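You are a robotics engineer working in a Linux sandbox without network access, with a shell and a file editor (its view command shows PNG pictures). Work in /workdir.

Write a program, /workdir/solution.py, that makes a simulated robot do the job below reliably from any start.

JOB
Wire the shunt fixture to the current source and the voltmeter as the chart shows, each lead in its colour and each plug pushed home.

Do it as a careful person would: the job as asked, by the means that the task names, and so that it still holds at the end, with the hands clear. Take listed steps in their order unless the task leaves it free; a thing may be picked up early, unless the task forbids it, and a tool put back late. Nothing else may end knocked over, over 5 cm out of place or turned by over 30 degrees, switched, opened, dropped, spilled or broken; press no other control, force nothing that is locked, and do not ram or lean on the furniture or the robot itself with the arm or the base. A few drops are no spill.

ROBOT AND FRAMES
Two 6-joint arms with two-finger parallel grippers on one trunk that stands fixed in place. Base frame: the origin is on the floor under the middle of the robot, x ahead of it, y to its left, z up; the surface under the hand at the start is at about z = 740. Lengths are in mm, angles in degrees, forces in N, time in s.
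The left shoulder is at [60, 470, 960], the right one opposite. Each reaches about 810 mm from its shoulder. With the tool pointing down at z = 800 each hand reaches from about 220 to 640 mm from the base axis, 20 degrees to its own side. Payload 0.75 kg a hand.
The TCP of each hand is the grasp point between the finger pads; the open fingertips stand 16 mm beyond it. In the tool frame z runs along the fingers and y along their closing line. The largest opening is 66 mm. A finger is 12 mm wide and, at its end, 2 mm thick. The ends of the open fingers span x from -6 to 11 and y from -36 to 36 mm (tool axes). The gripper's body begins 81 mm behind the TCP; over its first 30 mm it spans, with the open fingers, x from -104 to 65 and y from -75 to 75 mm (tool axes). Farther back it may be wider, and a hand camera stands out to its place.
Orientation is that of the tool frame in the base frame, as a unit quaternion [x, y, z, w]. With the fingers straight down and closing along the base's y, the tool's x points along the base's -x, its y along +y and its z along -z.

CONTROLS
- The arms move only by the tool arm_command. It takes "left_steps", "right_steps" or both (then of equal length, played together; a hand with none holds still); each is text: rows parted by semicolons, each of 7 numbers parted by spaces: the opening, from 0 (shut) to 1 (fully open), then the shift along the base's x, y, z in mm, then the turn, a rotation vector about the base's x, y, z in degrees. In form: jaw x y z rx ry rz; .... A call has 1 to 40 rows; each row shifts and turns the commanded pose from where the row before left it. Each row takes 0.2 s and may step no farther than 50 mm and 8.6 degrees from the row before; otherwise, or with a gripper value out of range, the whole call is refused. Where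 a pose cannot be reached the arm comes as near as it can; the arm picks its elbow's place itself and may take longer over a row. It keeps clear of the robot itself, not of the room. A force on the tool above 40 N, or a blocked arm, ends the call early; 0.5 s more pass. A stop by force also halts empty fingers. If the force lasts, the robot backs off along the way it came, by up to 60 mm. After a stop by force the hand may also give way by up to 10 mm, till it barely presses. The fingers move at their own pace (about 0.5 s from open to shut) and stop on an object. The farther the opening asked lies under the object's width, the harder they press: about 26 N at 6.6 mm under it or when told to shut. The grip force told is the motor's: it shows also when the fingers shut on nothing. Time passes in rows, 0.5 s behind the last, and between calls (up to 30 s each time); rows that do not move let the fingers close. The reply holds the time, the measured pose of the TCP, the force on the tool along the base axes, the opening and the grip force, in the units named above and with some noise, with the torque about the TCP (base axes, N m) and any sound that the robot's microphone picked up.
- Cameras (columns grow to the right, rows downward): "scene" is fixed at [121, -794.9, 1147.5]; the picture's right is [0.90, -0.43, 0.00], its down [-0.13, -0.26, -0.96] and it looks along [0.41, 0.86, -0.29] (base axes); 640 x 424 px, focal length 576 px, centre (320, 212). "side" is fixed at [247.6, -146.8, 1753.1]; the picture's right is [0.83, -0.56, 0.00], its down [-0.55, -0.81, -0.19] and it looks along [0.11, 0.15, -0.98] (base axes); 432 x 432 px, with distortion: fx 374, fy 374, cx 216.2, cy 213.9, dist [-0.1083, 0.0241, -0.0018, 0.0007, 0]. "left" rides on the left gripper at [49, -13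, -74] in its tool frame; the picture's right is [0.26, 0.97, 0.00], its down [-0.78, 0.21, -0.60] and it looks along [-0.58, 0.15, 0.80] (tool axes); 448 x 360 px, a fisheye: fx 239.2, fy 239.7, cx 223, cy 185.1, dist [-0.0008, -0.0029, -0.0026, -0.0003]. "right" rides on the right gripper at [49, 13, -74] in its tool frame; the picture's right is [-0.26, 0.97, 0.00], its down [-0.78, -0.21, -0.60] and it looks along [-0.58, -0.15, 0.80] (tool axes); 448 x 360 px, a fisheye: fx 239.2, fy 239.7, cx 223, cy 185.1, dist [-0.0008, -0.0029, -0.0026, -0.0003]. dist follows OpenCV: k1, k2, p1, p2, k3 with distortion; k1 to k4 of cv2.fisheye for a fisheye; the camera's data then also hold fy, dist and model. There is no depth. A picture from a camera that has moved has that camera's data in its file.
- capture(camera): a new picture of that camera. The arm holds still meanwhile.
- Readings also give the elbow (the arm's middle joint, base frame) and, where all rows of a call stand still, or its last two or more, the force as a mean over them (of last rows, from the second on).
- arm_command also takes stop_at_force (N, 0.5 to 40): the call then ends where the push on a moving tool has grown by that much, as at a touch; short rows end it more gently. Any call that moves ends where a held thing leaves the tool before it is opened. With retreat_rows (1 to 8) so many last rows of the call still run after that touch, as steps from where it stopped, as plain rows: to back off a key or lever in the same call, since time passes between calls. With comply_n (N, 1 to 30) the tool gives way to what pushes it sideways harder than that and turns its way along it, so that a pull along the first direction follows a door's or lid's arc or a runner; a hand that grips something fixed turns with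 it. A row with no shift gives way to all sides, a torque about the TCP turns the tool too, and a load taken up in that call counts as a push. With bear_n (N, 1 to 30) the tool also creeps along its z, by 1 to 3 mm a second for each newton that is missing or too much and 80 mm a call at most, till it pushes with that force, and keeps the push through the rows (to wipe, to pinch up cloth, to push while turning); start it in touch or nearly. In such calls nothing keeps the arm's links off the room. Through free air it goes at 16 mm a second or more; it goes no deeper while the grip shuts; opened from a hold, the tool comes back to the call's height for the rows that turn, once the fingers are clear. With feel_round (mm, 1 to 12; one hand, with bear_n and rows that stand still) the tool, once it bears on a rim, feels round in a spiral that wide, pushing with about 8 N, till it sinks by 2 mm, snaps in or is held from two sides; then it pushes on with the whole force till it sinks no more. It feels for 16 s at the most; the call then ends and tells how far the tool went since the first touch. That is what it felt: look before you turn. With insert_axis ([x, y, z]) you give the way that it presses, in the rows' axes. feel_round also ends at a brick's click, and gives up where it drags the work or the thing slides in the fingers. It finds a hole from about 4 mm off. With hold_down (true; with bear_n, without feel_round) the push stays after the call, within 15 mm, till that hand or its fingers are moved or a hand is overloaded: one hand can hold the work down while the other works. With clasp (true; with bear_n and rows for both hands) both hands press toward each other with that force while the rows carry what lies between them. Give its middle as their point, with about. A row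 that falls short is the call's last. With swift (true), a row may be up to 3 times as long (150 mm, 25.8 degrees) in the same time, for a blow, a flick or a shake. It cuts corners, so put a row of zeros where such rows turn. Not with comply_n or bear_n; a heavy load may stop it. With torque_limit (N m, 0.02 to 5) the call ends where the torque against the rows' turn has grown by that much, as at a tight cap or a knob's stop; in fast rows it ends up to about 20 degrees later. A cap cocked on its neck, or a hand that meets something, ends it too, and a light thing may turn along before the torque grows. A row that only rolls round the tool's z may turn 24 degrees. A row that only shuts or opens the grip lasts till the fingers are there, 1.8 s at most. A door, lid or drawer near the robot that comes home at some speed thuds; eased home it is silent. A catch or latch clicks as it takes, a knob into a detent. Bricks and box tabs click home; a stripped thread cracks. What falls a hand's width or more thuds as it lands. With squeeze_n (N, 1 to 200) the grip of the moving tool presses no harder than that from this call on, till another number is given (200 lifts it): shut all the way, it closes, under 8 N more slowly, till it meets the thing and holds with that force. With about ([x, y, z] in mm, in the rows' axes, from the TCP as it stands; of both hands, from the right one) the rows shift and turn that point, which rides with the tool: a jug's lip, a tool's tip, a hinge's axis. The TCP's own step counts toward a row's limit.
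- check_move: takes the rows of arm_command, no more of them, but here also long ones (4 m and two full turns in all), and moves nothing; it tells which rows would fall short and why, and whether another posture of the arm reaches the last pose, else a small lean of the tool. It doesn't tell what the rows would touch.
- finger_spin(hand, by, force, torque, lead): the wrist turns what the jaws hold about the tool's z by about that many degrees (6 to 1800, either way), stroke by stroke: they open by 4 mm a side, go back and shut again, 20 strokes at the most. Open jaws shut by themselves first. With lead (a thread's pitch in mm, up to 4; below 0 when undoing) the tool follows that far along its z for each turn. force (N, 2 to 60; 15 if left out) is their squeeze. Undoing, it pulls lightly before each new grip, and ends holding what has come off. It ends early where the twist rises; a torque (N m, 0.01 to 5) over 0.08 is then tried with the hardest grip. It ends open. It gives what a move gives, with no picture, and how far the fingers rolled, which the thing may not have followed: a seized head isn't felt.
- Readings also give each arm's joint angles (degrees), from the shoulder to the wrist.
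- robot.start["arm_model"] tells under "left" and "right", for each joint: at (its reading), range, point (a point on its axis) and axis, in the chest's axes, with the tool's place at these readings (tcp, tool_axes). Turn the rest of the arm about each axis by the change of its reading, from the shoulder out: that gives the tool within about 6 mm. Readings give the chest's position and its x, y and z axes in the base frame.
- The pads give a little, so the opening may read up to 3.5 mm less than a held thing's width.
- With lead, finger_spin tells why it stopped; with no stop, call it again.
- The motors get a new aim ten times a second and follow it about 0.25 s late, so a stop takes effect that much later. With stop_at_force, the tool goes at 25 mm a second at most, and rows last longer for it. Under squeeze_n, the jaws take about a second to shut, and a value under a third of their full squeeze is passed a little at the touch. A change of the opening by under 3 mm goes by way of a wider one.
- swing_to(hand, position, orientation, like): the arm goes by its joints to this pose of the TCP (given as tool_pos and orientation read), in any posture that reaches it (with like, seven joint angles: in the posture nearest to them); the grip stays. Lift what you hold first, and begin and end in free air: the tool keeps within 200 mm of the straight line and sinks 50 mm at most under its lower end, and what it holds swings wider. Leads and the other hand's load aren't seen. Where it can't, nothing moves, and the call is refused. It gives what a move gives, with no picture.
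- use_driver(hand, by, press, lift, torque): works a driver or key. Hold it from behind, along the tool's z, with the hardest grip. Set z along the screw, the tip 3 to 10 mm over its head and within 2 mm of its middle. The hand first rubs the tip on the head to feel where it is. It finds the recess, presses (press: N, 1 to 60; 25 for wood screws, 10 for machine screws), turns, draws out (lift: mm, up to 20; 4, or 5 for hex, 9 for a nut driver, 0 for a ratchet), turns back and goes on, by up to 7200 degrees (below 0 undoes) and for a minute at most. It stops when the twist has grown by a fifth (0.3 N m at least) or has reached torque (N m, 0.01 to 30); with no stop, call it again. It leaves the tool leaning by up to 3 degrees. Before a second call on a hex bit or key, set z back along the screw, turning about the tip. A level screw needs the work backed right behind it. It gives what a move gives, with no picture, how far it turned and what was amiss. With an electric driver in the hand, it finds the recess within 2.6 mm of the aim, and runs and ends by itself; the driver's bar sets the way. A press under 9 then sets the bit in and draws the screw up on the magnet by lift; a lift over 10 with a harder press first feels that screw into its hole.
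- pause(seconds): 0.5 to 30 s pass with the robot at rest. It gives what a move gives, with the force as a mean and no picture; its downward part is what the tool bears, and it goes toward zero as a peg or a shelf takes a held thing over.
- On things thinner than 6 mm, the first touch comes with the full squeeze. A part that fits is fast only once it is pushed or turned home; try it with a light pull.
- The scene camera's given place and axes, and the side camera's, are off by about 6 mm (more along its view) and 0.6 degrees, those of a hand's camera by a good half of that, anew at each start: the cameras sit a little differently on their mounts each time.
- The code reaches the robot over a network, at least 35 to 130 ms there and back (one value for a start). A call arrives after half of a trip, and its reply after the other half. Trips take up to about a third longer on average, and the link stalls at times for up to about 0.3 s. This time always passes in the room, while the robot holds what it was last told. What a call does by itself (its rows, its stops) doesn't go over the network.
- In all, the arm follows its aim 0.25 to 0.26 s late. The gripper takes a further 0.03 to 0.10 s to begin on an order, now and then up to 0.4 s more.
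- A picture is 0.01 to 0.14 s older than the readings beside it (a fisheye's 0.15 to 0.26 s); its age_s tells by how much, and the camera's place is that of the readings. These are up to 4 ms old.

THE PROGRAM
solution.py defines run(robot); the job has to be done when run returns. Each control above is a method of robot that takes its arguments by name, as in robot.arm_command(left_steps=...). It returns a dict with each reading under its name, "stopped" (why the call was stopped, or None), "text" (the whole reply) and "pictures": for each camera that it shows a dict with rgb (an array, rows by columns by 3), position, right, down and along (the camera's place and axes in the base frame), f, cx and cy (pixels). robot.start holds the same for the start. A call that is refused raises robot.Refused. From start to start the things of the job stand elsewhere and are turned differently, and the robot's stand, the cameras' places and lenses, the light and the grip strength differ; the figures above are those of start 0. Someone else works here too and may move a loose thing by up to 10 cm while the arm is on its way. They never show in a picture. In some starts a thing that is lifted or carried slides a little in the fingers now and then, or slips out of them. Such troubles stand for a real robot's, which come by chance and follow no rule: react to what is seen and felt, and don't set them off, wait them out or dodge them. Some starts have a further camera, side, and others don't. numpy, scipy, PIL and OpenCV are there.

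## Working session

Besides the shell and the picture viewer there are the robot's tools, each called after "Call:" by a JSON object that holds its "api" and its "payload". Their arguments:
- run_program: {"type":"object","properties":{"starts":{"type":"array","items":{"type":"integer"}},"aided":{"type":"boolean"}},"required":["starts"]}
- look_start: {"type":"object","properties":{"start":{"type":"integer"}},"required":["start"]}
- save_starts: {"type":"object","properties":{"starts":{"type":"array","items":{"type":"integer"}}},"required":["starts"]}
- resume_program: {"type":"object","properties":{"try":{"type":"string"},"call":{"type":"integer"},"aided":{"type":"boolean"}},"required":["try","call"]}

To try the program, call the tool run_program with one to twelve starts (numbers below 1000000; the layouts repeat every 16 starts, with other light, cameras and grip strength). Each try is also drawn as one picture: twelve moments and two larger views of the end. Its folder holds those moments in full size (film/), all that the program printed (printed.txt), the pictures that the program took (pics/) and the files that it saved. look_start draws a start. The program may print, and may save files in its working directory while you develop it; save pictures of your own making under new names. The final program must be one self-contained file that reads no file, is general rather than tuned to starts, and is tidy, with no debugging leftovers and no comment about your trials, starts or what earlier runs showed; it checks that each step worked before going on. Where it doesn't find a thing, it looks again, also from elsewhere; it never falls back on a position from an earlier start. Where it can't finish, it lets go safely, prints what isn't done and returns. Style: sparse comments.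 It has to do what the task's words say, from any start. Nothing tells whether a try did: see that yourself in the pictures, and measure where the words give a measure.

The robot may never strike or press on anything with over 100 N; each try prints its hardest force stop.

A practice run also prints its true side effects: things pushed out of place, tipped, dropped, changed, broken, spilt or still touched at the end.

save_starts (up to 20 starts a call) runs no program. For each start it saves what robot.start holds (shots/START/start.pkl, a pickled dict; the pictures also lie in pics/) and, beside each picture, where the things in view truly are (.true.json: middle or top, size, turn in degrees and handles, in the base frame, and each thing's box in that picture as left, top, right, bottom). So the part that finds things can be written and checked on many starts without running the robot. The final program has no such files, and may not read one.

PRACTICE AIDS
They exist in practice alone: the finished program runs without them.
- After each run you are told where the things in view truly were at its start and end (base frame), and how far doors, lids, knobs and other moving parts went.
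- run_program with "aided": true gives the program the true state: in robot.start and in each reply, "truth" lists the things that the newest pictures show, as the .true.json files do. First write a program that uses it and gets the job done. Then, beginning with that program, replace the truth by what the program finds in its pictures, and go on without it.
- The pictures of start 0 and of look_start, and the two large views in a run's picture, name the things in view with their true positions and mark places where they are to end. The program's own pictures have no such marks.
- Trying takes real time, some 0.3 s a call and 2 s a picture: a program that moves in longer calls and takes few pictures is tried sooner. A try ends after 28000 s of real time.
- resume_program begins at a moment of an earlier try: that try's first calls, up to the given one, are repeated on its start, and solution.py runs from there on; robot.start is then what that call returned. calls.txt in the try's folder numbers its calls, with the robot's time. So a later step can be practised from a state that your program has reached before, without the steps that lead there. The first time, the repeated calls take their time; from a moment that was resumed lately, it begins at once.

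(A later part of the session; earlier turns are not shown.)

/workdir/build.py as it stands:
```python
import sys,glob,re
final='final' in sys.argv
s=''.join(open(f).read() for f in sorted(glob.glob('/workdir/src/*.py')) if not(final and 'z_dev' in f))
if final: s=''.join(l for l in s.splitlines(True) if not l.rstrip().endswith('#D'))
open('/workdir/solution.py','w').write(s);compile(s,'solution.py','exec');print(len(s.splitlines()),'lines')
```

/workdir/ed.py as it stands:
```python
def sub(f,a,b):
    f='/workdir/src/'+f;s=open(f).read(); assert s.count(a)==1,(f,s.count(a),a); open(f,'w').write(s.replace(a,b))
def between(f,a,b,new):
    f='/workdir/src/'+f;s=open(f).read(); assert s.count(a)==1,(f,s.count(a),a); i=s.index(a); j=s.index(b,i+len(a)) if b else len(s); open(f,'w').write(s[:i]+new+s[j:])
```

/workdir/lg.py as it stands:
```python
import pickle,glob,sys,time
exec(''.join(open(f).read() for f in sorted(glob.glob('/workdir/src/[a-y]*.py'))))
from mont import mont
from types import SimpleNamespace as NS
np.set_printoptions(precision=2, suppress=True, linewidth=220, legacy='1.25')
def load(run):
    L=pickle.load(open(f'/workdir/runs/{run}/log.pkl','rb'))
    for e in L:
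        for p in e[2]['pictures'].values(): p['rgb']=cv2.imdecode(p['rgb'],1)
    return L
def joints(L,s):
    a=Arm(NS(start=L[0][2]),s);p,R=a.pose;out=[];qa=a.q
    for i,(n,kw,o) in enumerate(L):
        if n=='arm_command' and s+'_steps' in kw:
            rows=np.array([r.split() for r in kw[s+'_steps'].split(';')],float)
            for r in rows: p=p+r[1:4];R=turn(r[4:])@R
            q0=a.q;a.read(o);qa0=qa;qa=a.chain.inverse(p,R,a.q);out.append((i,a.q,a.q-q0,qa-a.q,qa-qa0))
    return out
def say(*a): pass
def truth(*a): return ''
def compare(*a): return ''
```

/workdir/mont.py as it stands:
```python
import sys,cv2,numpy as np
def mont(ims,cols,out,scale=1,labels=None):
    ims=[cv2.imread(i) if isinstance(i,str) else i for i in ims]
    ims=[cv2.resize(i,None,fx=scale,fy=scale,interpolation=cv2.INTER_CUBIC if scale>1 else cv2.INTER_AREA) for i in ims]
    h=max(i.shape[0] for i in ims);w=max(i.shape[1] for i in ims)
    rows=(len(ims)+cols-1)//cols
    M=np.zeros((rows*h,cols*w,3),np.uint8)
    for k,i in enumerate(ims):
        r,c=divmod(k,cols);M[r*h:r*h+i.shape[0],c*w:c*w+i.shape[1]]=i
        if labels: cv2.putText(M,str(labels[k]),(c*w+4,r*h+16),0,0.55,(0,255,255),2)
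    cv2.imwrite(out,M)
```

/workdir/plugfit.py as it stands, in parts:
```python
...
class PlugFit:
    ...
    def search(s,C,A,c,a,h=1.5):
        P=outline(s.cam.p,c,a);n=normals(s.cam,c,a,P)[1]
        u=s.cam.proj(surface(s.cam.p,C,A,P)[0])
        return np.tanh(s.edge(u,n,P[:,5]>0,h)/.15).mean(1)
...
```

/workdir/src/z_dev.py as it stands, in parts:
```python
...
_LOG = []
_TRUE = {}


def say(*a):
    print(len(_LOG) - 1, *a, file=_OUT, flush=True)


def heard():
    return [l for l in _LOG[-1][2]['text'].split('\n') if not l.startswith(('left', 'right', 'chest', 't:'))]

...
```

Call:
{"api": "run_program", "payload": {"starts": [2000,2001,2002,2003,2004,2006,2007,2009,2010,2012,2014,2005], "aided": false}}

```text
start 2000: the program ran to its end; ended at 1056 s after 522 calls; force stops 0; side effects: none; picture: runs/022_start2000/film.png
truly, at the start (base frame, mm): red patch lead middle [325.0, -21.0, 747.0]; red banana plug middle [426.0, -59.0, 747.0], turned 75.0 degrees; red banana plug middle [423.0, -87.0, 746.0], turned 54.0 degrees; black patch lead middle [329.0, 148.0, 743.0]; black banana plug middle [446.0, 165.0, 746.0], turned -94.0 degrees; black banana plug middle [443.0, 117.0, 746.0], turned -94.0 degrees; yellow patch lead middle [295.0, -201.0, 743.0]; yellow banana plug middle [412.0, -185.0, 746.0], turned -94.0 degrees; yellow banana plug middle [408.0, -233.0, 746.0], turned -94.0 degrees; blue patch lead middle [332.0, 6.0, 744.0]; blue banana plug middle [448.0, 34.0, 746.0], turned -88.0 degrees; blue banana plug middle [447.0, -14.0, 746.0], turned -91.0 degrees; bench voltmeter middle [554.0, -170.0, 787.0], turned -89.0 degrees; shunt fixture middle [553.0, -10.0, 797.0], turned -90.0 degrees; brass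 thumb nut middle [365.0, 287.0, 750.0], turned -90.0 degrees; brass thumb nut middle [420.0, 287.0, 750.0], turned -90.0 degrees
truly, at the end (base frame, mm): red patch lead middle [381.0, 49.0, 758.0]; red banana plug middle [488.0, 110.0, 776.0], turned -86.0 degrees; red banana plug middle [484.0, 47.0, 776.0], turned -90.0 degrees; black patch lead middle [387.0, 46.0, 758.0]; black banana plug middle [485.0, 148.0, 776.0], turned -85.0 degrees; black banana plug middle [484.0, -67.0, 776.0], turned -91.0 degrees; yellow patch lead middle [374.0, -60.0, 762.0]; yellow banana plug middle [484.0, 9.0, 776.0], turned -90.0 degrees; yellow banana plug middle [485.0, -133.0, 776.0], turned -89.0 degrees; blue patch lead middle [385.0, -70.0, 760.0]; blue banana plug middle [484.0, -29.0, 776.0], turned -90.0 degrees; blue banana plug middle [485.0, -171.0, 776.0], turned -90.0 degrees; brass thumb nut middle [365.0, 287.0, 750.0], turned -90.0 degrees; steel pillar middle [380.0, 340.0, 752.0], turned -90.0 degrees; brass thumb nut middle [420.0, 287.0, 750.0], turned -90.0 degrees; steel pillar middle [430.0, 340.0, 752.0], turned -90.0 degrees
All eight plugs are home.

start 2001: the program ran to its end; ended at 1054 s after 544 calls; force stops 0; side effects: none; picture: runs/022_start2001/film.png
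truly, at the start (base frame, mm): red patch lead middle [313.0, -40.0, 745.0]; red banana plug middle [430.0, -49.0, 746.0], turned -107.0 degrees; red banana plug middle [418.0, -94.0, 746.0], turned -105.0 degrees; black patch lead middle [294.0, 112.0, 743.0]; black banana plug middle [379.0, 194.0, 746.0], turned -58.0 degrees; black banana plug middle [404.0, 154.0, 746.0], turned -58.0 degrees; yellow patch lead middle [230.0, -181.0, 743.0]; yellow banana plug middle [332.0, -123.0, 746.0], turned -72.0 degrees; yellow banana plug middle [347.0, -168.0, 746.0], turned -72.0 degrees; blue patch lead middle [292.0, 2.0, 743.0]; blue banana plug middle [399.0, 58.0, 746.0], turned -68.0 degrees; blue banana plug middle [394.0, 41.0, 746.0], turned -59.0 degrees; bench voltmeter middle [553.0, -165.0, 787.0], turned -90.0 degrees; current source middle [548.0, 155.0, 787.0], turned -82.0 degrees; brass thumb nut middle [365.0, 287.0, 750.0], turned -90.0 degrees; shunt fixture middle [553.0, -10.0, 797.0], turned -90.0 degrees
truly, at the end (base frame, mm): red patch lead middle [372.0, 72.0, 757.0]; red banana plug middle [485.0, 107.0, 776.0], turned -82.0 degrees; red banana plug middle [484.0, 47.0, 776.0], turned -90.0 degrees; black patch lead middle [380.0, 33.0, 763.0]; black banana plug middle [480.0, 144.0, 776.0], turned -82.0 degrees; black banana plug middle [484.0, -67.0, 776.0], turned -90.0 degrees; yellow patch lead middle [374.0, -57.0, 758.0]; yellow banana plug middle [484.0, 9.0, 776.0], turned -90.0 degrees; yellow banana plug middle [485.0, -126.0, 776.0], turned -90.0 degrees; blue patch lead middle [373.0, -96.0, 760.0]; blue banana plug middle [484.0, -29.0, 776.0], turned -90.0 degrees; blue banana plug middle [484.0, -164.0, 776.0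], turned -91.0 degrees; brass thumb nut middle [365.0, 287.0, 750.0], turned -90.0 degrees; steel pillar middle [380.0, 340.0, 752.0], turned -90.0 degrees; brass thumb nut middle [420.0, 287.0, 750.0], turned -90.0 degrees; red test board middle [310.0, 410.0, 748.0], turned -94.0 degrees
All eight plugs are home.

start 2002: the program ran to its end; ended at 1225 s after 602 calls; force stops 0; side effects: none; picture: runs/022_start2002/film.png
truly, at the start (base frame, mm): red patch lead middle [286.0, -66.0, 743.0]; red banana plug middle [403.0, -57.0, 746.0], turned -97.0 degrees; red banana plug middle [397.0, -104.0, 746.0], turned -97.0 degrees; black patch lead middle [318.0, 150.0, 743.0]; black banana plug middle [422.0, 210.0, 746.0], turned -67.0 degrees; black banana plug middle [432.0, 165.0, 746.0], turned -70.0 degrees; yellow patch lead middle [269.0, -153.0, 743.0]; yellow banana plug middle [385.0, -170.0, 746.0], turned -110.0 degrees; yellow banana plug middle [368.0, -215.0, 746.0], turned -110.0 degrees; blue patch lead middle [300.0, 63.0, 745.0]; blue banana plug middle [421.0, 71.0, 746.0], turned 97.0 degrees; blue banana plug middle [403.0, 43.0, 747.0], turned 70.0 degrees; bench voltmeter middle [543.0, -168.0, 787.0], turned -93.0 degrees; brass thumb nut middle [365.0, 287.0, 750.0], turned -90.0 degrees; brass thumb nut middle [420.0, 287.0, 750.0], turned -90.0 degrees; current source middle [553.0, 145.0, 787.0], turned -90.0 degrees
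truly, at the end (base frame, mm): red patch lead middle [373.0, 69.0, 757.0]; red banana plug middle [484.0, 107.0, 776.0], turned -90.0 degrees; red banana plug middle [484.0, 47.0, 776.0], turned -90.0 degrees; black patch lead middle [383.0, 38.0, 762.0]; black banana plug middle [484.0, 145.0, 776.0], turned -90.0 degrees; black banana plug middle [485.0, -67.0, 776.0], turned -90.0 degrees; yellow patch lead middle [370.0, -53.0, 761.0]; yellow banana plug middle [484.0, 9.0, 776.0], turned -90.0 degrees; yellow banana plug middle [476.0, -125.0, 777.0], turned -94.0 degrees; blue patch lead middle [405.0, -41.0, 763.0]; blue banana plug middle [484.0, -29.0, 776.0], turned 90.0 degrees; blue banana plug middle [474.0, -163.0, 776.0], turned 86.0 degrees; brass thumb nut middle [365.0, 287.0, 750.0], turned -90.0 degrees; steel pillar middle [380.0, 340.0, 752.0], turned -90.0 degrees; brass thumb nut middle [420.0, 287.0, 750.0], turned -90.0 degrees; steel pillar middle [430.0, 340.0, 752.0], turned -90.0 degrees
Trying again: something lies in the way of the fingers
Trying again: the red lead is caught on the way
All eight plugs are home.

start 2003: the program ran to its end; ended at 973 s after 494 calls; force stops 0; side effects: none; picture: runs/022_start2003/film.png
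truly, at the start (base frame, mm): red patch lead middle [294.0, -80.0, 743.0]; red banana plug middle [402.0, -34.0, 746.0], turned -79.0 degrees; red banana plug middle [412.0, -81.0, 746.0], turned -79.0 degrees; black patch lead middle [284.0, 187.0, 743.0]; black banana plug middle [401.0, 181.0, 746.0], turned -105.0 degrees; black banana plug middle [389.0, 134.0, 746.0], turned -105.0 degrees; yellow patch lead middle [328.0, -200.0, 743.0]; yellow banana plug middle [445.0, -184.0, 746.0], turned -94.0 degrees; yellow banana plug middle [441.0, -232.0, 746.0], turned -94.0 degrees; blue patch lead middle [290.0, 80.0, 743.0]; blue banana plug middle [406.0, 60.0, 746.0], turned -112.0 degrees; blue banana plug middle [388.0, 15.0, 746.0], turned -112.0 degrees; brass thumb nut middle [365.0, 287.0, 750.0], turned -90.0 degrees; brass thumb nut middle [420.0, 287.0, 750.0], turned -90.0 degrees; current source middle [552.0, 152.0, 787.0], turned -90.0 degrees; steel pillar middle [380.0, 340.0, 752.0], turned -90.0 degrees
truly, at the end (base frame, mm): red patch lead middle [390.0, 35.0, 764.0]; red banana plug middle [483.0, 114.0, 776.0], turned -90.0 degrees; red banana plug middle [484.0, 47.0, 776.0], turned -90.0 degrees; black patch lead middle [386.0, 31.0, 759.0]; black banana plug middle [483.0, 152.0, 776.0], turned -90.0 degrees; black banana plug middle [484.0, -67.0, 776.0], turned -90.0 degrees; yellow patch lead middle [375.0, -57.0, 756.0]; yellow banana plug middle [484.0, 9.0, 776.0], turned -90.0 degrees; yellow banana plug middle [485.0, -126.0, 776.0], turned -91.0 degrees; blue patch lead middle [375.0, -86.0, 759.0]; blue banana plug middle [484.0, -29.0, 776.0], turned -90.0 degrees; blue banana plug middle [485.0, -164.0, 776.0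], turned -91.0 degrees; brass thumb nut middle [365.0, 287.0, 750.0], turned -90.0 degrees; steel pillar middle [380.0, 340.0, 752.0], turned -90.0 degrees; brass thumb nut middle [420.0, 287.0, 750.0], turned -90.0 degrees; steel pillar middle [430.0, 340.0, 752.0], turned -90.0 degrees
All eight plugs are home.

start 2004: the program ran to its end; ended at 2445 s after 1117 calls; force stops 0; side effects: none; picture: runs/022_start2004/film.png
truly, at the start (base frame, mm): red patch lead middle [332.0, -68.0, 744.0]; red banana plug middle [448.0, -90.0, 746.0], turned -115.0 degrees; red banana plug middle [430.0, -131.0, 746.0], turned -113.0 degrees; black patch lead middle [314.0, 103.0, 743.0]; black banana plug middle [429.0, 126.0, 746.0], turned -91.0 degrees; black banana plug middle [428.0, 78.0, 746.0], turned -91.0 degrees; yellow patch lead middle [287.0, -204.0, 743.0]; yellow banana plug middle [404.0, -214.0, 746.0], turned -107.0 degrees; yellow banana plug middle [391.0, -260.0, 746.0], turned -107.0 degrees; blue patch lead middle [281.0, -70.0, 743.0]; blue banana plug middle [369.0, 8.0, 747.0], turned -62.0 degrees; blue banana plug middle [397.0, -38.0, 746.0], turned -64.0 degrees; bench voltmeter middle [553.0, -215.0, 787.0], turned -90.0 degrees; current source middle [540.0, 97.0, 787.0], turned -88.0 degrees; brass thumb nut middle [365.0, 237.0, 750.0], turned -90.0 degrees; brass thumb nut middle [420.0, 237.0, 750.0], turned -90.0 degrees
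truly, at the end (base frame, mm): red patch lead middle [415.0, -39.0, 768.0]; red banana plug middle [473.0, 56.0, 776.0], turned -87.0 degrees; red banana plug middle [484.0, -3.0, 776.0], turned -90.0 degrees; black patch lead middle [378.0, -22.0, 758.0]; black banana plug middle [470.0, 95.0, 776.0], turned -88.0 degrees; black banana plug middle [484.0, -117.0, 776.0], turned -90.0 degrees; yellow patch lead middle [374.0, -107.0, 756.0]; yellow banana plug middle [484.0, -41.0, 776.0], turned -90.0 degrees; yellow banana plug middle [485.0, -176.0, 776.0], turned -91.0 degrees; blue patch lead middle [415.0, -135.0, 762.0]; blue banana plug middle [484.0, -214.0, 776.0], turned -91.0 degrees; blue banana plug middle [484.0, -79.0, 776.0], turned -90.0 degrees; brass thumb nut middle [365.0, 237.0, 750.0], turned -90.0 degrees; steel pillar middle [380.0, 290.0, 752.0], turned -90.0 degrees; red test board middle [310.0, 360.0, 748.0], turned -94.0 degrees; white retaining cap middle [250.0, 389.0, 748.0], turned -90.0 degrees
Trying again: the blue lead is caught on the way
Trying again: there is no black plug in socket MINUS
Trying again: the black cable cannot be followed
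Trying again: the black cable cannot be followed
Trying again: the black plug is not where it was, or out of reach
Trying again: the black cable cannot be followed
Trying again: the black plug is not where it was, or out of reach
Trying again: the black cable cannot be followed
Trying again: the black plug is not where it was, or out of reach
Trying again: the black plug is not where it was, or out of reach
Trying again: the black cable cannot be followed
Trying again: the fingers did not close on the lead alone
Trying again: the black cable cannot be followed
Trying again: the black cable cannot be followed
Trying again: the black lead is caught on the way
Trying again: the black lead is caught on the way
Not done: the black plug in MINUS

start 2006: the program ran to its end; ended at 1060 s after 528 calls; force stops 0; side effects: none; picture: runs/022_start2006/film.png
truly, at the start (base frame, mm): red patch lead middle [261.0, -40.0, 743.0]; red banana plug middle [375.0, -11.0, 746.0], turned -88.0 degrees; red banana plug middle [377.0, -59.0, 746.0], turned -88.0 degrees; black patch lead middle [225.0, 128.0, 742.0]; black banana plug middle [341.0, 146.0, 746.0], turned -93.0 degrees; black banana plug middle [339.0, 99.0, 746.0], turned -93.0 degrees; yellow patch lead middle [291.0, -146.0, 743.0]; yellow banana plug middle [405.0, -175.0, 746.0], turned -116.0 degrees; yellow banana plug middle [384.0, -218.0, 746.0], turned -116.0 degrees; blue patch lead middle [313.0, 65.0, 743.0]; blue banana plug middle [429.0, 90.0, 746.0], turned -91.0 degrees; blue banana plug middle [428.0, 42.0, 746.0], turned -91.0 degrees; brass thumb nut middle [365.0, 287.0, 750.0], turned -90.0 degrees; brass thumb nut middle [420.0, 287.0, 750.0], turned -90.0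 degrees; current source middle [553.0, 145.0, 787.0], turned -90.0 degrees; brass thumb nut middle [475.0, 287.0, 750.0], turned -90.0 degrees
truly, at the end (base frame, mm): red patch lead middle [378.0, 49.0, 757.0]; red banana plug middle [484.0, 107.0, 776.0], turned -90.0 degrees; red banana plug middle [484.0, 46.0, 776.0], turned -89.0 degrees; black patch lead middle [387.0, 45.0, 758.0]; black banana plug middle [484.0, 145.0, 776.0], turned -90.0 degrees; black banana plug middle [485.0, -67.0, 776.0], turned -90.0 degrees; yellow patch lead middle [374.0, -57.0, 762.0]; yellow banana plug middle [484.0, 9.0, 776.0], turned -90.0 degrees; yellow banana plug middle [485.0, -126.0, 776.0], turned -90.0 degrees; blue patch lead middle [383.0, -66.0, 759.0]; blue banana plug middle [484.0, -29.0, 776.0], turned -90.0 degrees; blue banana plug middle [484.0, -164.0, 776.0], turned -91.0 degrees; brass thumb nut middle [365.0, 287.0, 750.0], turned -90.0 degrees; steel pillar middle [380.0, 340.0, 752.0], turned -90.0 degrees; brass thumb nut middle [420.0, 287.0, 750.0], turned -90.0 degrees; steel pillar middle [430.0, 340.0, 752.0], turned -90.0 degrees
Trying again: something lies in the way of the fingers
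Trying again: something lies in the way of the fingers
All eight plugs are home.

start 2007: the program ran to its end; ended at 4145 s after 1968 calls; force stops 0; side effects: none; picture: runs/022_start2007/film.png
truly, at the start (base frame, mm): red patch lead middle [324.0, -110.0, 743.0]; red banana plug middle [434.0, -69.0, 746.0], turned -81.0 degrees; red banana plug middle [442.0, -116.0, 746.0], turned -81.0 degrees; black patch lead middle [270.0, 154.0, 743.0]; black banana plug middle [377.0, 202.0, 746.0], turned -78.0 degrees; black banana plug middle [387.0, 155.0, 746.0], turned -78.0 degrees; yellow patch lead middle [363.0, -211.0, 743.0]; yellow banana plug middle [467.0, -156.0, 746.0], turned -74.0 degrees; yellow banana plug middle [480.0, -202.0, 746.0], turned -74.0 degrees; blue patch lead middle [302.0, 42.0, 743.0]; blue banana plug middle [419.0, 30.0, 746.0], turned -108.0 degrees; blue banana plug middle [404.0, -16.0, 746.0], turned -108.0 degrees; current source middle [537.0, 150.0, 787.0], turned -87.0 degrees; brass thumb nut middle [365.0, 287.0, 750.0], turned -90.0 degrees; brass thumb nut middle [420.0, 287.0, 750.0], turned -90.0 degrees; shunt fixture middle [553.0, -10.0, 797.0], turned -90.0 degrees
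truly, at the end (base frame, mm): red patch lead middle [345.0, 125.0, 754.0]; red banana plug middle [471.0, 108.0, 776.0], turned -87.0 degrees; red banana plug middle [403.0, 58.0, 747.0], turned -77.0 degrees; black patch lead middle [374.0, 37.0, 764.0]; black banana plug middle [468.0, 146.0, 776.0], turned -86.0 degrees; black banana plug middle [483.0, -67.0, 776.0], turned -91.0 degrees; yellow patch lead middle [423.0, -39.0, 764.0]; yellow banana plug middle [484.0, 9.0, 776.0], turned 93.0 degrees; yellow banana plug middle [516.0, -133.0, 776.0], turned -89.0 degrees; blue patch lead middle [340.0, 1.0, 752.0]; blue banana plug middle [348.0, -55.0, 753.0], turned 40.0 degrees; blue banana plug middle [369.0, -31.0, 746.0], turned 131.0 degrees; brass thumb nut middle [365.0, 287.0, 750.0], turned -90.0 degrees; steel pillar middle [380.0, 340.0, 752.0], turned -90.0 degrees; brass thumb nut middle [420.0, 287.0, 750.0], turned -90.0 degrees; red test board middle [310.0, 410.0, 748.0], turned -94.0 degrees
Trying again: socket A is not where it was
Trying again: socket A is not where it was
Trying again: socket A is not where it was
Trying again: the red lead is caught on the way
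Trying again: socket A is not where it was
Trying again: socket A is not where it was
Trying again: socket A is not where it was
Trying again: the red lead is caught on the way
Trying again: socket A is not where it was
Trying again: socket C is not where it was
Trying again: socket C is not where it was
Trying again: socket C is not where it was
Trying again: socket C is not where it was
Trying again: socket C is not where it was
Trying again: socket C is not where it was
Trying again: socket C is not where it was
Trying again: socket B is not where it was
Trying again: socket A is not where it was
Trying again: socket C is not where it was
Trying again: socket A is not where it was
Trying again: socket C is not where it was
Trying again: a pose is beyond the reach of the left arm
Trying again: socket C is not where it was
Trying again: socket A is not where it was
Trying again: socket C is not where it was
Trying again: socket A is not where it was
Trying again: socket C is not where it was
Trying again: socket A is not where it was
Trying again: socket C is not where it was
Trying again: socket A is not where it was
Not done: the red plug in A, the blue plug in C

start 2009: the program ran to its end; ended at 978 s after 490 calls; force stops 0; side effects: none; picture: runs/022_start2009/film.png
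truly, at the start (base frame, mm): red patch lead middle [288.0, -112.0, 743.0]; red banana plug middle [396.0, -65.0, 746.0], turned -79.0 degrees; red banana plug middle [406.0, -113.0, 746.0], turned -79.0 degrees; black patch lead middle [250.0, 174.0, 743.0]; black banana plug middle [366.0, 155.0, 746.0], turned -111.0 degrees; black banana plug middle [349.0, 110.0, 746.0], turned -111.0 degrees; yellow patch lead middle [312.0, -228.0, 743.0]; yellow banana plug middle [418.0, -177.0, 746.0], turned -76.0 degrees; yellow banana plug middle [429.0, -224.0, 746.0], turned -76.0 degrees; blue patch lead middle [319.0, 63.0, 743.0]; blue banana plug middle [435.0, 86.0, 746.0], turned -91.0 degrees; blue banana plug middle [434.0, 38.0, 746.0], turned -91.0 degrees; brass thumb nut middle [365.0, 287.0, 750.0], turned -90.0 degrees; brass thumb nut middle [420.0, 287.0, 750.0], turned -90.0 degrees; current source middle [553.0, 145.0, 787.0], turned -90.0 degrees; steel pillar middle [380.0, 340.0, 752.0], turned -90.0 degrees
truly, at the end (base frame, mm): red patch lead middle [373.0, 64.0, 757.0]; red banana plug middle [484.0, 107.0, 776.0], turned -90.0 degrees; red banana plug middle [485.0, 48.0, 776.0], turned -90.0 degrees; black patch lead middle [383.0, 39.0, 759.0]; black banana plug middle [484.0, 145.0, 776.0], turned -90.0 degrees; black banana plug middle [484.0, -66.0, 776.0], turned -91.0 degrees; yellow patch lead middle [374.0, -56.0, 761.0]; yellow banana plug middle [485.0, 10.0, 776.0], turned -90.0 degrees; yellow banana plug middle [485.0, -126.0, 776.0], turned -91.0 degrees; blue patch lead middle [377.0, -76.0, 758.0]; blue banana plug middle [484.0, -28.0, 776.0], turned -90.0 degrees; blue banana plug middle [484.0, -164.0, 776.0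], turned -91.0 degrees; brass thumb nut middle [365.0, 287.0, 750.0], turned -90.0 degrees; steel pillar middle [380.0, 340.0, 752.0], turned -90.0 degrees; brass thumb nut middle [420.0, 287.0, 750.0], turned -90.0 degrees; steel pillar middle [430.0, 340.0, 752.0], turned -90.0 degrees
All eight plugs are home.

start 2010: the program ran to its end; ended at 1109 s after 539 calls; force stops 0; side effects: none; picture: runs/022_start2010/film.png
truly, at the start (base frame, mm): red patch lead middle [315.0, -49.0, 743.0]; red banana plug middle [431.0, -22.0, 746.0], turned -82.0 degrees; red banana plug middle [430.0, -69.0, 746.0], turned -93.0 degrees; black patch lead middle [289.0, 221.0, 743.0]; black banana plug middle [396.0, 172.0, 746.0], turned -126.0 degrees; black banana plug middle [368.0, 133.0, 746.0], turned -126.0 degrees; yellow patch lead middle [315.0, -125.0, 744.0]; yellow banana plug middle [428.0, -162.0, 746.0], turned -114.0 degrees; yellow banana plug middle [403.0, -199.0, 746.0], turned -118.0 degrees; blue patch lead middle [279.0, 2.0, 744.0]; blue banana plug middle [380.0, 64.0, 746.0], turned -69.0 degrees; blue banana plug middle [395.0, 19.0, 746.0], turned -74.0 degrees; current source middle [534.0, 150.0, 787.0], turned -88.0 degrees; brass thumb nut middle [365.0, 287.0, 750.0], turned -90.0 degrees; bench voltmeter middle [553.0, -165.0, 787.0], turned -90.0 degrees; brass thumb nut middle [420.0, 287.0, 750.0], turned -90.0 degrees
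truly, at the end (base frame, mm): red patch lead middle [364.0, 69.0, 757.0]; red banana plug middle [467.0, 110.0, 776.0], turned -88.0 degrees; red banana plug middle [484.0, 46.0, 776.0], turned -89.0 degrees; black patch lead middle [376.0, 32.0, 760.0]; black banana plug middle [465.0, 148.0, 776.0], turned -88.0 degrees; black banana plug middle [485.0, -68.0, 776.0], turned -90.0 degrees; yellow patch lead middle [374.0, -58.0, 758.0]; yellow banana plug middle [485.0, 8.0, 776.0], turned -89.0 degrees; yellow banana plug middle [484.0, -127.0, 776.0], turned -90.0 degrees; blue patch lead middle [374.0, -97.0, 760.0]; blue banana plug middle [485.0, -30.0, 776.0], turned -89.0 degrees; blue banana plug middle [484.0, -165.0, 776.0], turned -90.0 degrees; brass thumb nut middle [365.0, 287.0, 750.0], turned -90.0 degrees; steel pillar middle [380.0, 340.0, 752.0], turned -90.0 degrees; brass thumb nut middle [420.0, 287.0, 750.0], turned -90.0 degrees; steel pillar middle [430.0, 340.0, 752.0], turned -90.0 degrees
Trying again: the fingers did not close on the lead alone
All eight plugs are home.

start 2012: the program ran to its end; ended at 1304 s after 657 calls; force stops 0; side effects: none; picture: runs/022_start2012/film.png
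truly, at the start (base frame, mm): red patch lead middle [292.0, -50.0, 743.0]; red banana plug middle [409.0, -48.0, 746.0], turned -101.0 degrees; red banana plug middle [400.0, -95.0, 746.0], turned -101.0 degrees; black patch lead middle [315.0, 126.0, 743.0]; black banana plug middle [408.0, 200.0, 746.0], turned -63.0 degrees; black banana plug middle [428.0, 156.0, 746.0], turned -64.0 degrees; yellow patch lead middle [249.0, -176.0, 743.0]; yellow banana plug middle [363.0, -147.0, 746.0], turned -88.0 degrees; yellow banana plug middle [365.0, -195.0, 746.0], turned -88.0 degrees; blue patch lead middle [314.0, 3.0, 746.0]; blue banana plug middle [416.0, 52.0, 746.0], turned 120.0 degrees; blue banana plug middle [425.0, 26.0, 747.0], turned 99.0 degrees; brass thumb nut middle [365.0, 287.0, 750.0], turned -90.0 degrees; brass thumb nut middle [420.0, 287.0, 750.0], turned -90.0 degrees; current source middle [553.0, 145.0, 787.0], turned -90.0 degrees; steel pillar middle [380.0, 340.0, 752.0], turned -90.0 degrees
truly, at the end (base frame, mm): red patch lead middle [401.0, 23.0, 764.0]; red banana plug middle [484.0, 106.0, 776.0], turned -89.0 degrees; red banana plug middle [484.0, 46.0, 776.0], turned -89.0 degrees; black patch lead middle [384.0, 35.0, 759.0]; black banana plug middle [484.0, 144.0, 776.0], turned -89.0 degrees; black banana plug middle [486.0, -68.0, 776.0], turned -90.0 degrees; yellow patch lead middle [381.0, -63.0, 764.0]; yellow banana plug middle [485.0, 8.0, 776.0], turned -89.0 degrees; yellow banana plug middle [498.0, -132.0, 776.0], turned -90.0 degrees; blue patch lead middle [397.0, -100.0, 761.0]; blue banana plug middle [485.0, -30.0, 776.0], turned 90.0 degrees; blue banana plug middle [498.0, -170.0, 776.0], turned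 90.0 degrees; brass thumb nut middle [365.0, 287.0, 750.0], turned -90.0 degrees; steel pillar middle [380.0, 340.0, 752.0], turned -90.0 degrees; brass thumb nut middle [420.0, 287.0, 750.0], turned -90.0 degrees; red test board middle [310.0, 410.0, 748.0], turned -94.0 degrees
Trying again: the left arm was stopped: stopped in row 3 (left hand): the held thing left the tool; the commanded pose is now the measured one
Trying again: the blue lead is caught on the way
Trying again: the fingers did not close on the lead alone
All eight plugs are home.

start 2014: the program ran to its end; ended at 1040 s after 516 calls; force stops 0; side effects: none; picture: runs/022_start2014/film.png
truly, at the start (base frame, mm): red patch lead middle [285.0, -148.0, 743.0]; red banana plug middle [388.0, -92.0, 746.0], turned -73.0 degrees; red banana plug middle [402.0, -138.0, 746.0], turned -73.0 degrees; black patch lead middle [266.0, 88.0, 743.0]; black banana plug middle [370.0, 143.0, 746.0], turned -74.0 degrees; black banana plug middle [383.0, 96.0, 746.0], turned -74.0 degrees; yellow patch lead middle [283.0, -225.0, 743.0]; yellow banana plug middle [398.0, -203.0, 746.0], turned -91.0 degrees; yellow banana plug middle [397.0, -251.0, 746.0], turned -91.0 degrees; blue patch lead middle [328.0, 8.0, 743.0]; blue banana plug middle [446.0, 15.0, 746.0], turned -99.0 degrees; blue banana plug middle [439.0, -33.0, 746.0], turned -99.0 degrees; bench voltmeter middle [558.0, -220.0, 787.0], turned -95.0 degrees; brass thumb nut middle [365.0, 237.0, 750.0], turned -90.0 degrees; current source middle [553.0, 95.0, 787.0], turned -90.0 degrees; brass thumb nut middle [420.0, 237.0, 750.0], turned -90.0 degrees
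truly, at the end (base frame, mm): red patch lead middle [396.0, -25.0, 759.0]; red banana plug middle [484.0, 56.0, 776.0], turned -89.0 degrees; red banana plug middle [484.0, -4.0, 776.0], turned -89.0 degrees; black patch lead middle [384.0, -14.0, 762.0]; black banana plug middle [484.0, 95.0, 776.0], turned -90.0 degrees; black banana plug middle [486.0, -117.0, 776.0], turned -90.0 degrees; yellow patch lead middle [378.0, -107.0, 759.0]; yellow banana plug middle [485.0, -42.0, 776.0], turned -89.0 degrees; yellow banana plug middle [493.0, -175.0, 776.0], turned -95.0 degrees; blue patch lead middle [406.0, -135.0, 760.0]; blue banana plug middle [485.0, -80.0, 776.0], turned -89.0 degrees; blue banana plug middle [490.0, -213.0, 776.0], turned -96.0 degrees; brass thumb nut middle [365.0, 237.0, 750.0], turned -90.0 degrees; steel pillar middle [380.0, 290.0, 752.0], turned -90.0 degrees; red test board middle [310.0, 360.0, 748.0], turned -94.0 degrees; brass thumb nut middle [420.0, 237.0, 750.0], turned -90.0 degrees
All eight plugs are home.

start 2005: the program ran to its end; ended at 1041 s after 524 calls; force stops 0; side effects: none; picture: runs/022_start2005/film.png
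truly, at the start (base frame, mm): red patch lead middle [273.0, -87.0, 743.0]; red banana plug middle [375.0, -29.0, 746.0], turned -72.0 degrees; red banana plug middle [390.0, -74.0, 746.0], turned -72.0 degrees; black patch lead middle [316.0, 132.0, 743.0]; black banana plug middle [428.0, 169.0, 746.0], turned -83.0 degrees; black banana plug middle [433.0, 121.0, 746.0], turned -83.0 degrees; yellow patch lead middle [278.0, -164.0, 743.0]; yellow banana plug middle [391.0, -132.0, 746.0], turned -86.0 degrees; yellow banana plug middle [394.0, -180.0, 746.0], turned -86.0 degrees; blue patch lead middle [331.0, 21.0, 743.0]; blue banana plug middle [439.0, 70.0, 746.0], turned -78.0 degrees; blue banana plug middle [449.0, 23.0, 746.0], turned -78.0 degrees; brass thumb nut middle [365.0, 287.0, 750.0], turned -90.0 degrees; brass thumb nut middle [420.0, 287.0, 750.0], turned -90.0 degrees; bench voltmeter middle [553.0, -165.0, 787.0], turned -90.0 degrees; shunt fixture middle [553.0, -10.0, 797.0], turned -90.0 degrees
truly, at the end (base frame, mm): red patch lead middle [374.0, 53.0, 754.0]; red banana plug middle [480.0, 107.0, 776.0], turned -87.0 degrees; red banana plug middle [484.0, 46.0, 776.0], turned -89.0 degrees; black patch lead middle [381.0, 35.0, 760.0]; black banana plug middle [479.0, 145.0, 776.0], turned -87.0 degrees; black banana plug middle [485.0, -68.0, 776.0], turned -90.0 degrees; yellow patch lead middle [374.0, -56.0, 760.0]; yellow banana plug middle [484.0, 8.0, 776.0], turned -90.0 degrees; yellow banana plug middle [484.0, -127.0, 776.0], turned -90.0 degrees; blue patch lead middle [390.0, -57.0, 759.0]; blue banana plug middle [485.0, -30.0, 776.0], turned -89.0 degrees; blue banana plug middle [484.0, -164.0, 776.0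], turned -91.0 degrees; brass thumb nut middle [365.0, 287.0, 750.0], turned -90.0 degrees; steel pillar middle [380.0, 340.0, 752.0], turned -90.0 degrees; brass thumb nut middle [420.0, 287.0, 750.0], turned -90.0 degrees; steel pillar middle [430.0, 340.0, 752.0], turned -90.0 degrees
All eight plugs are home.
```

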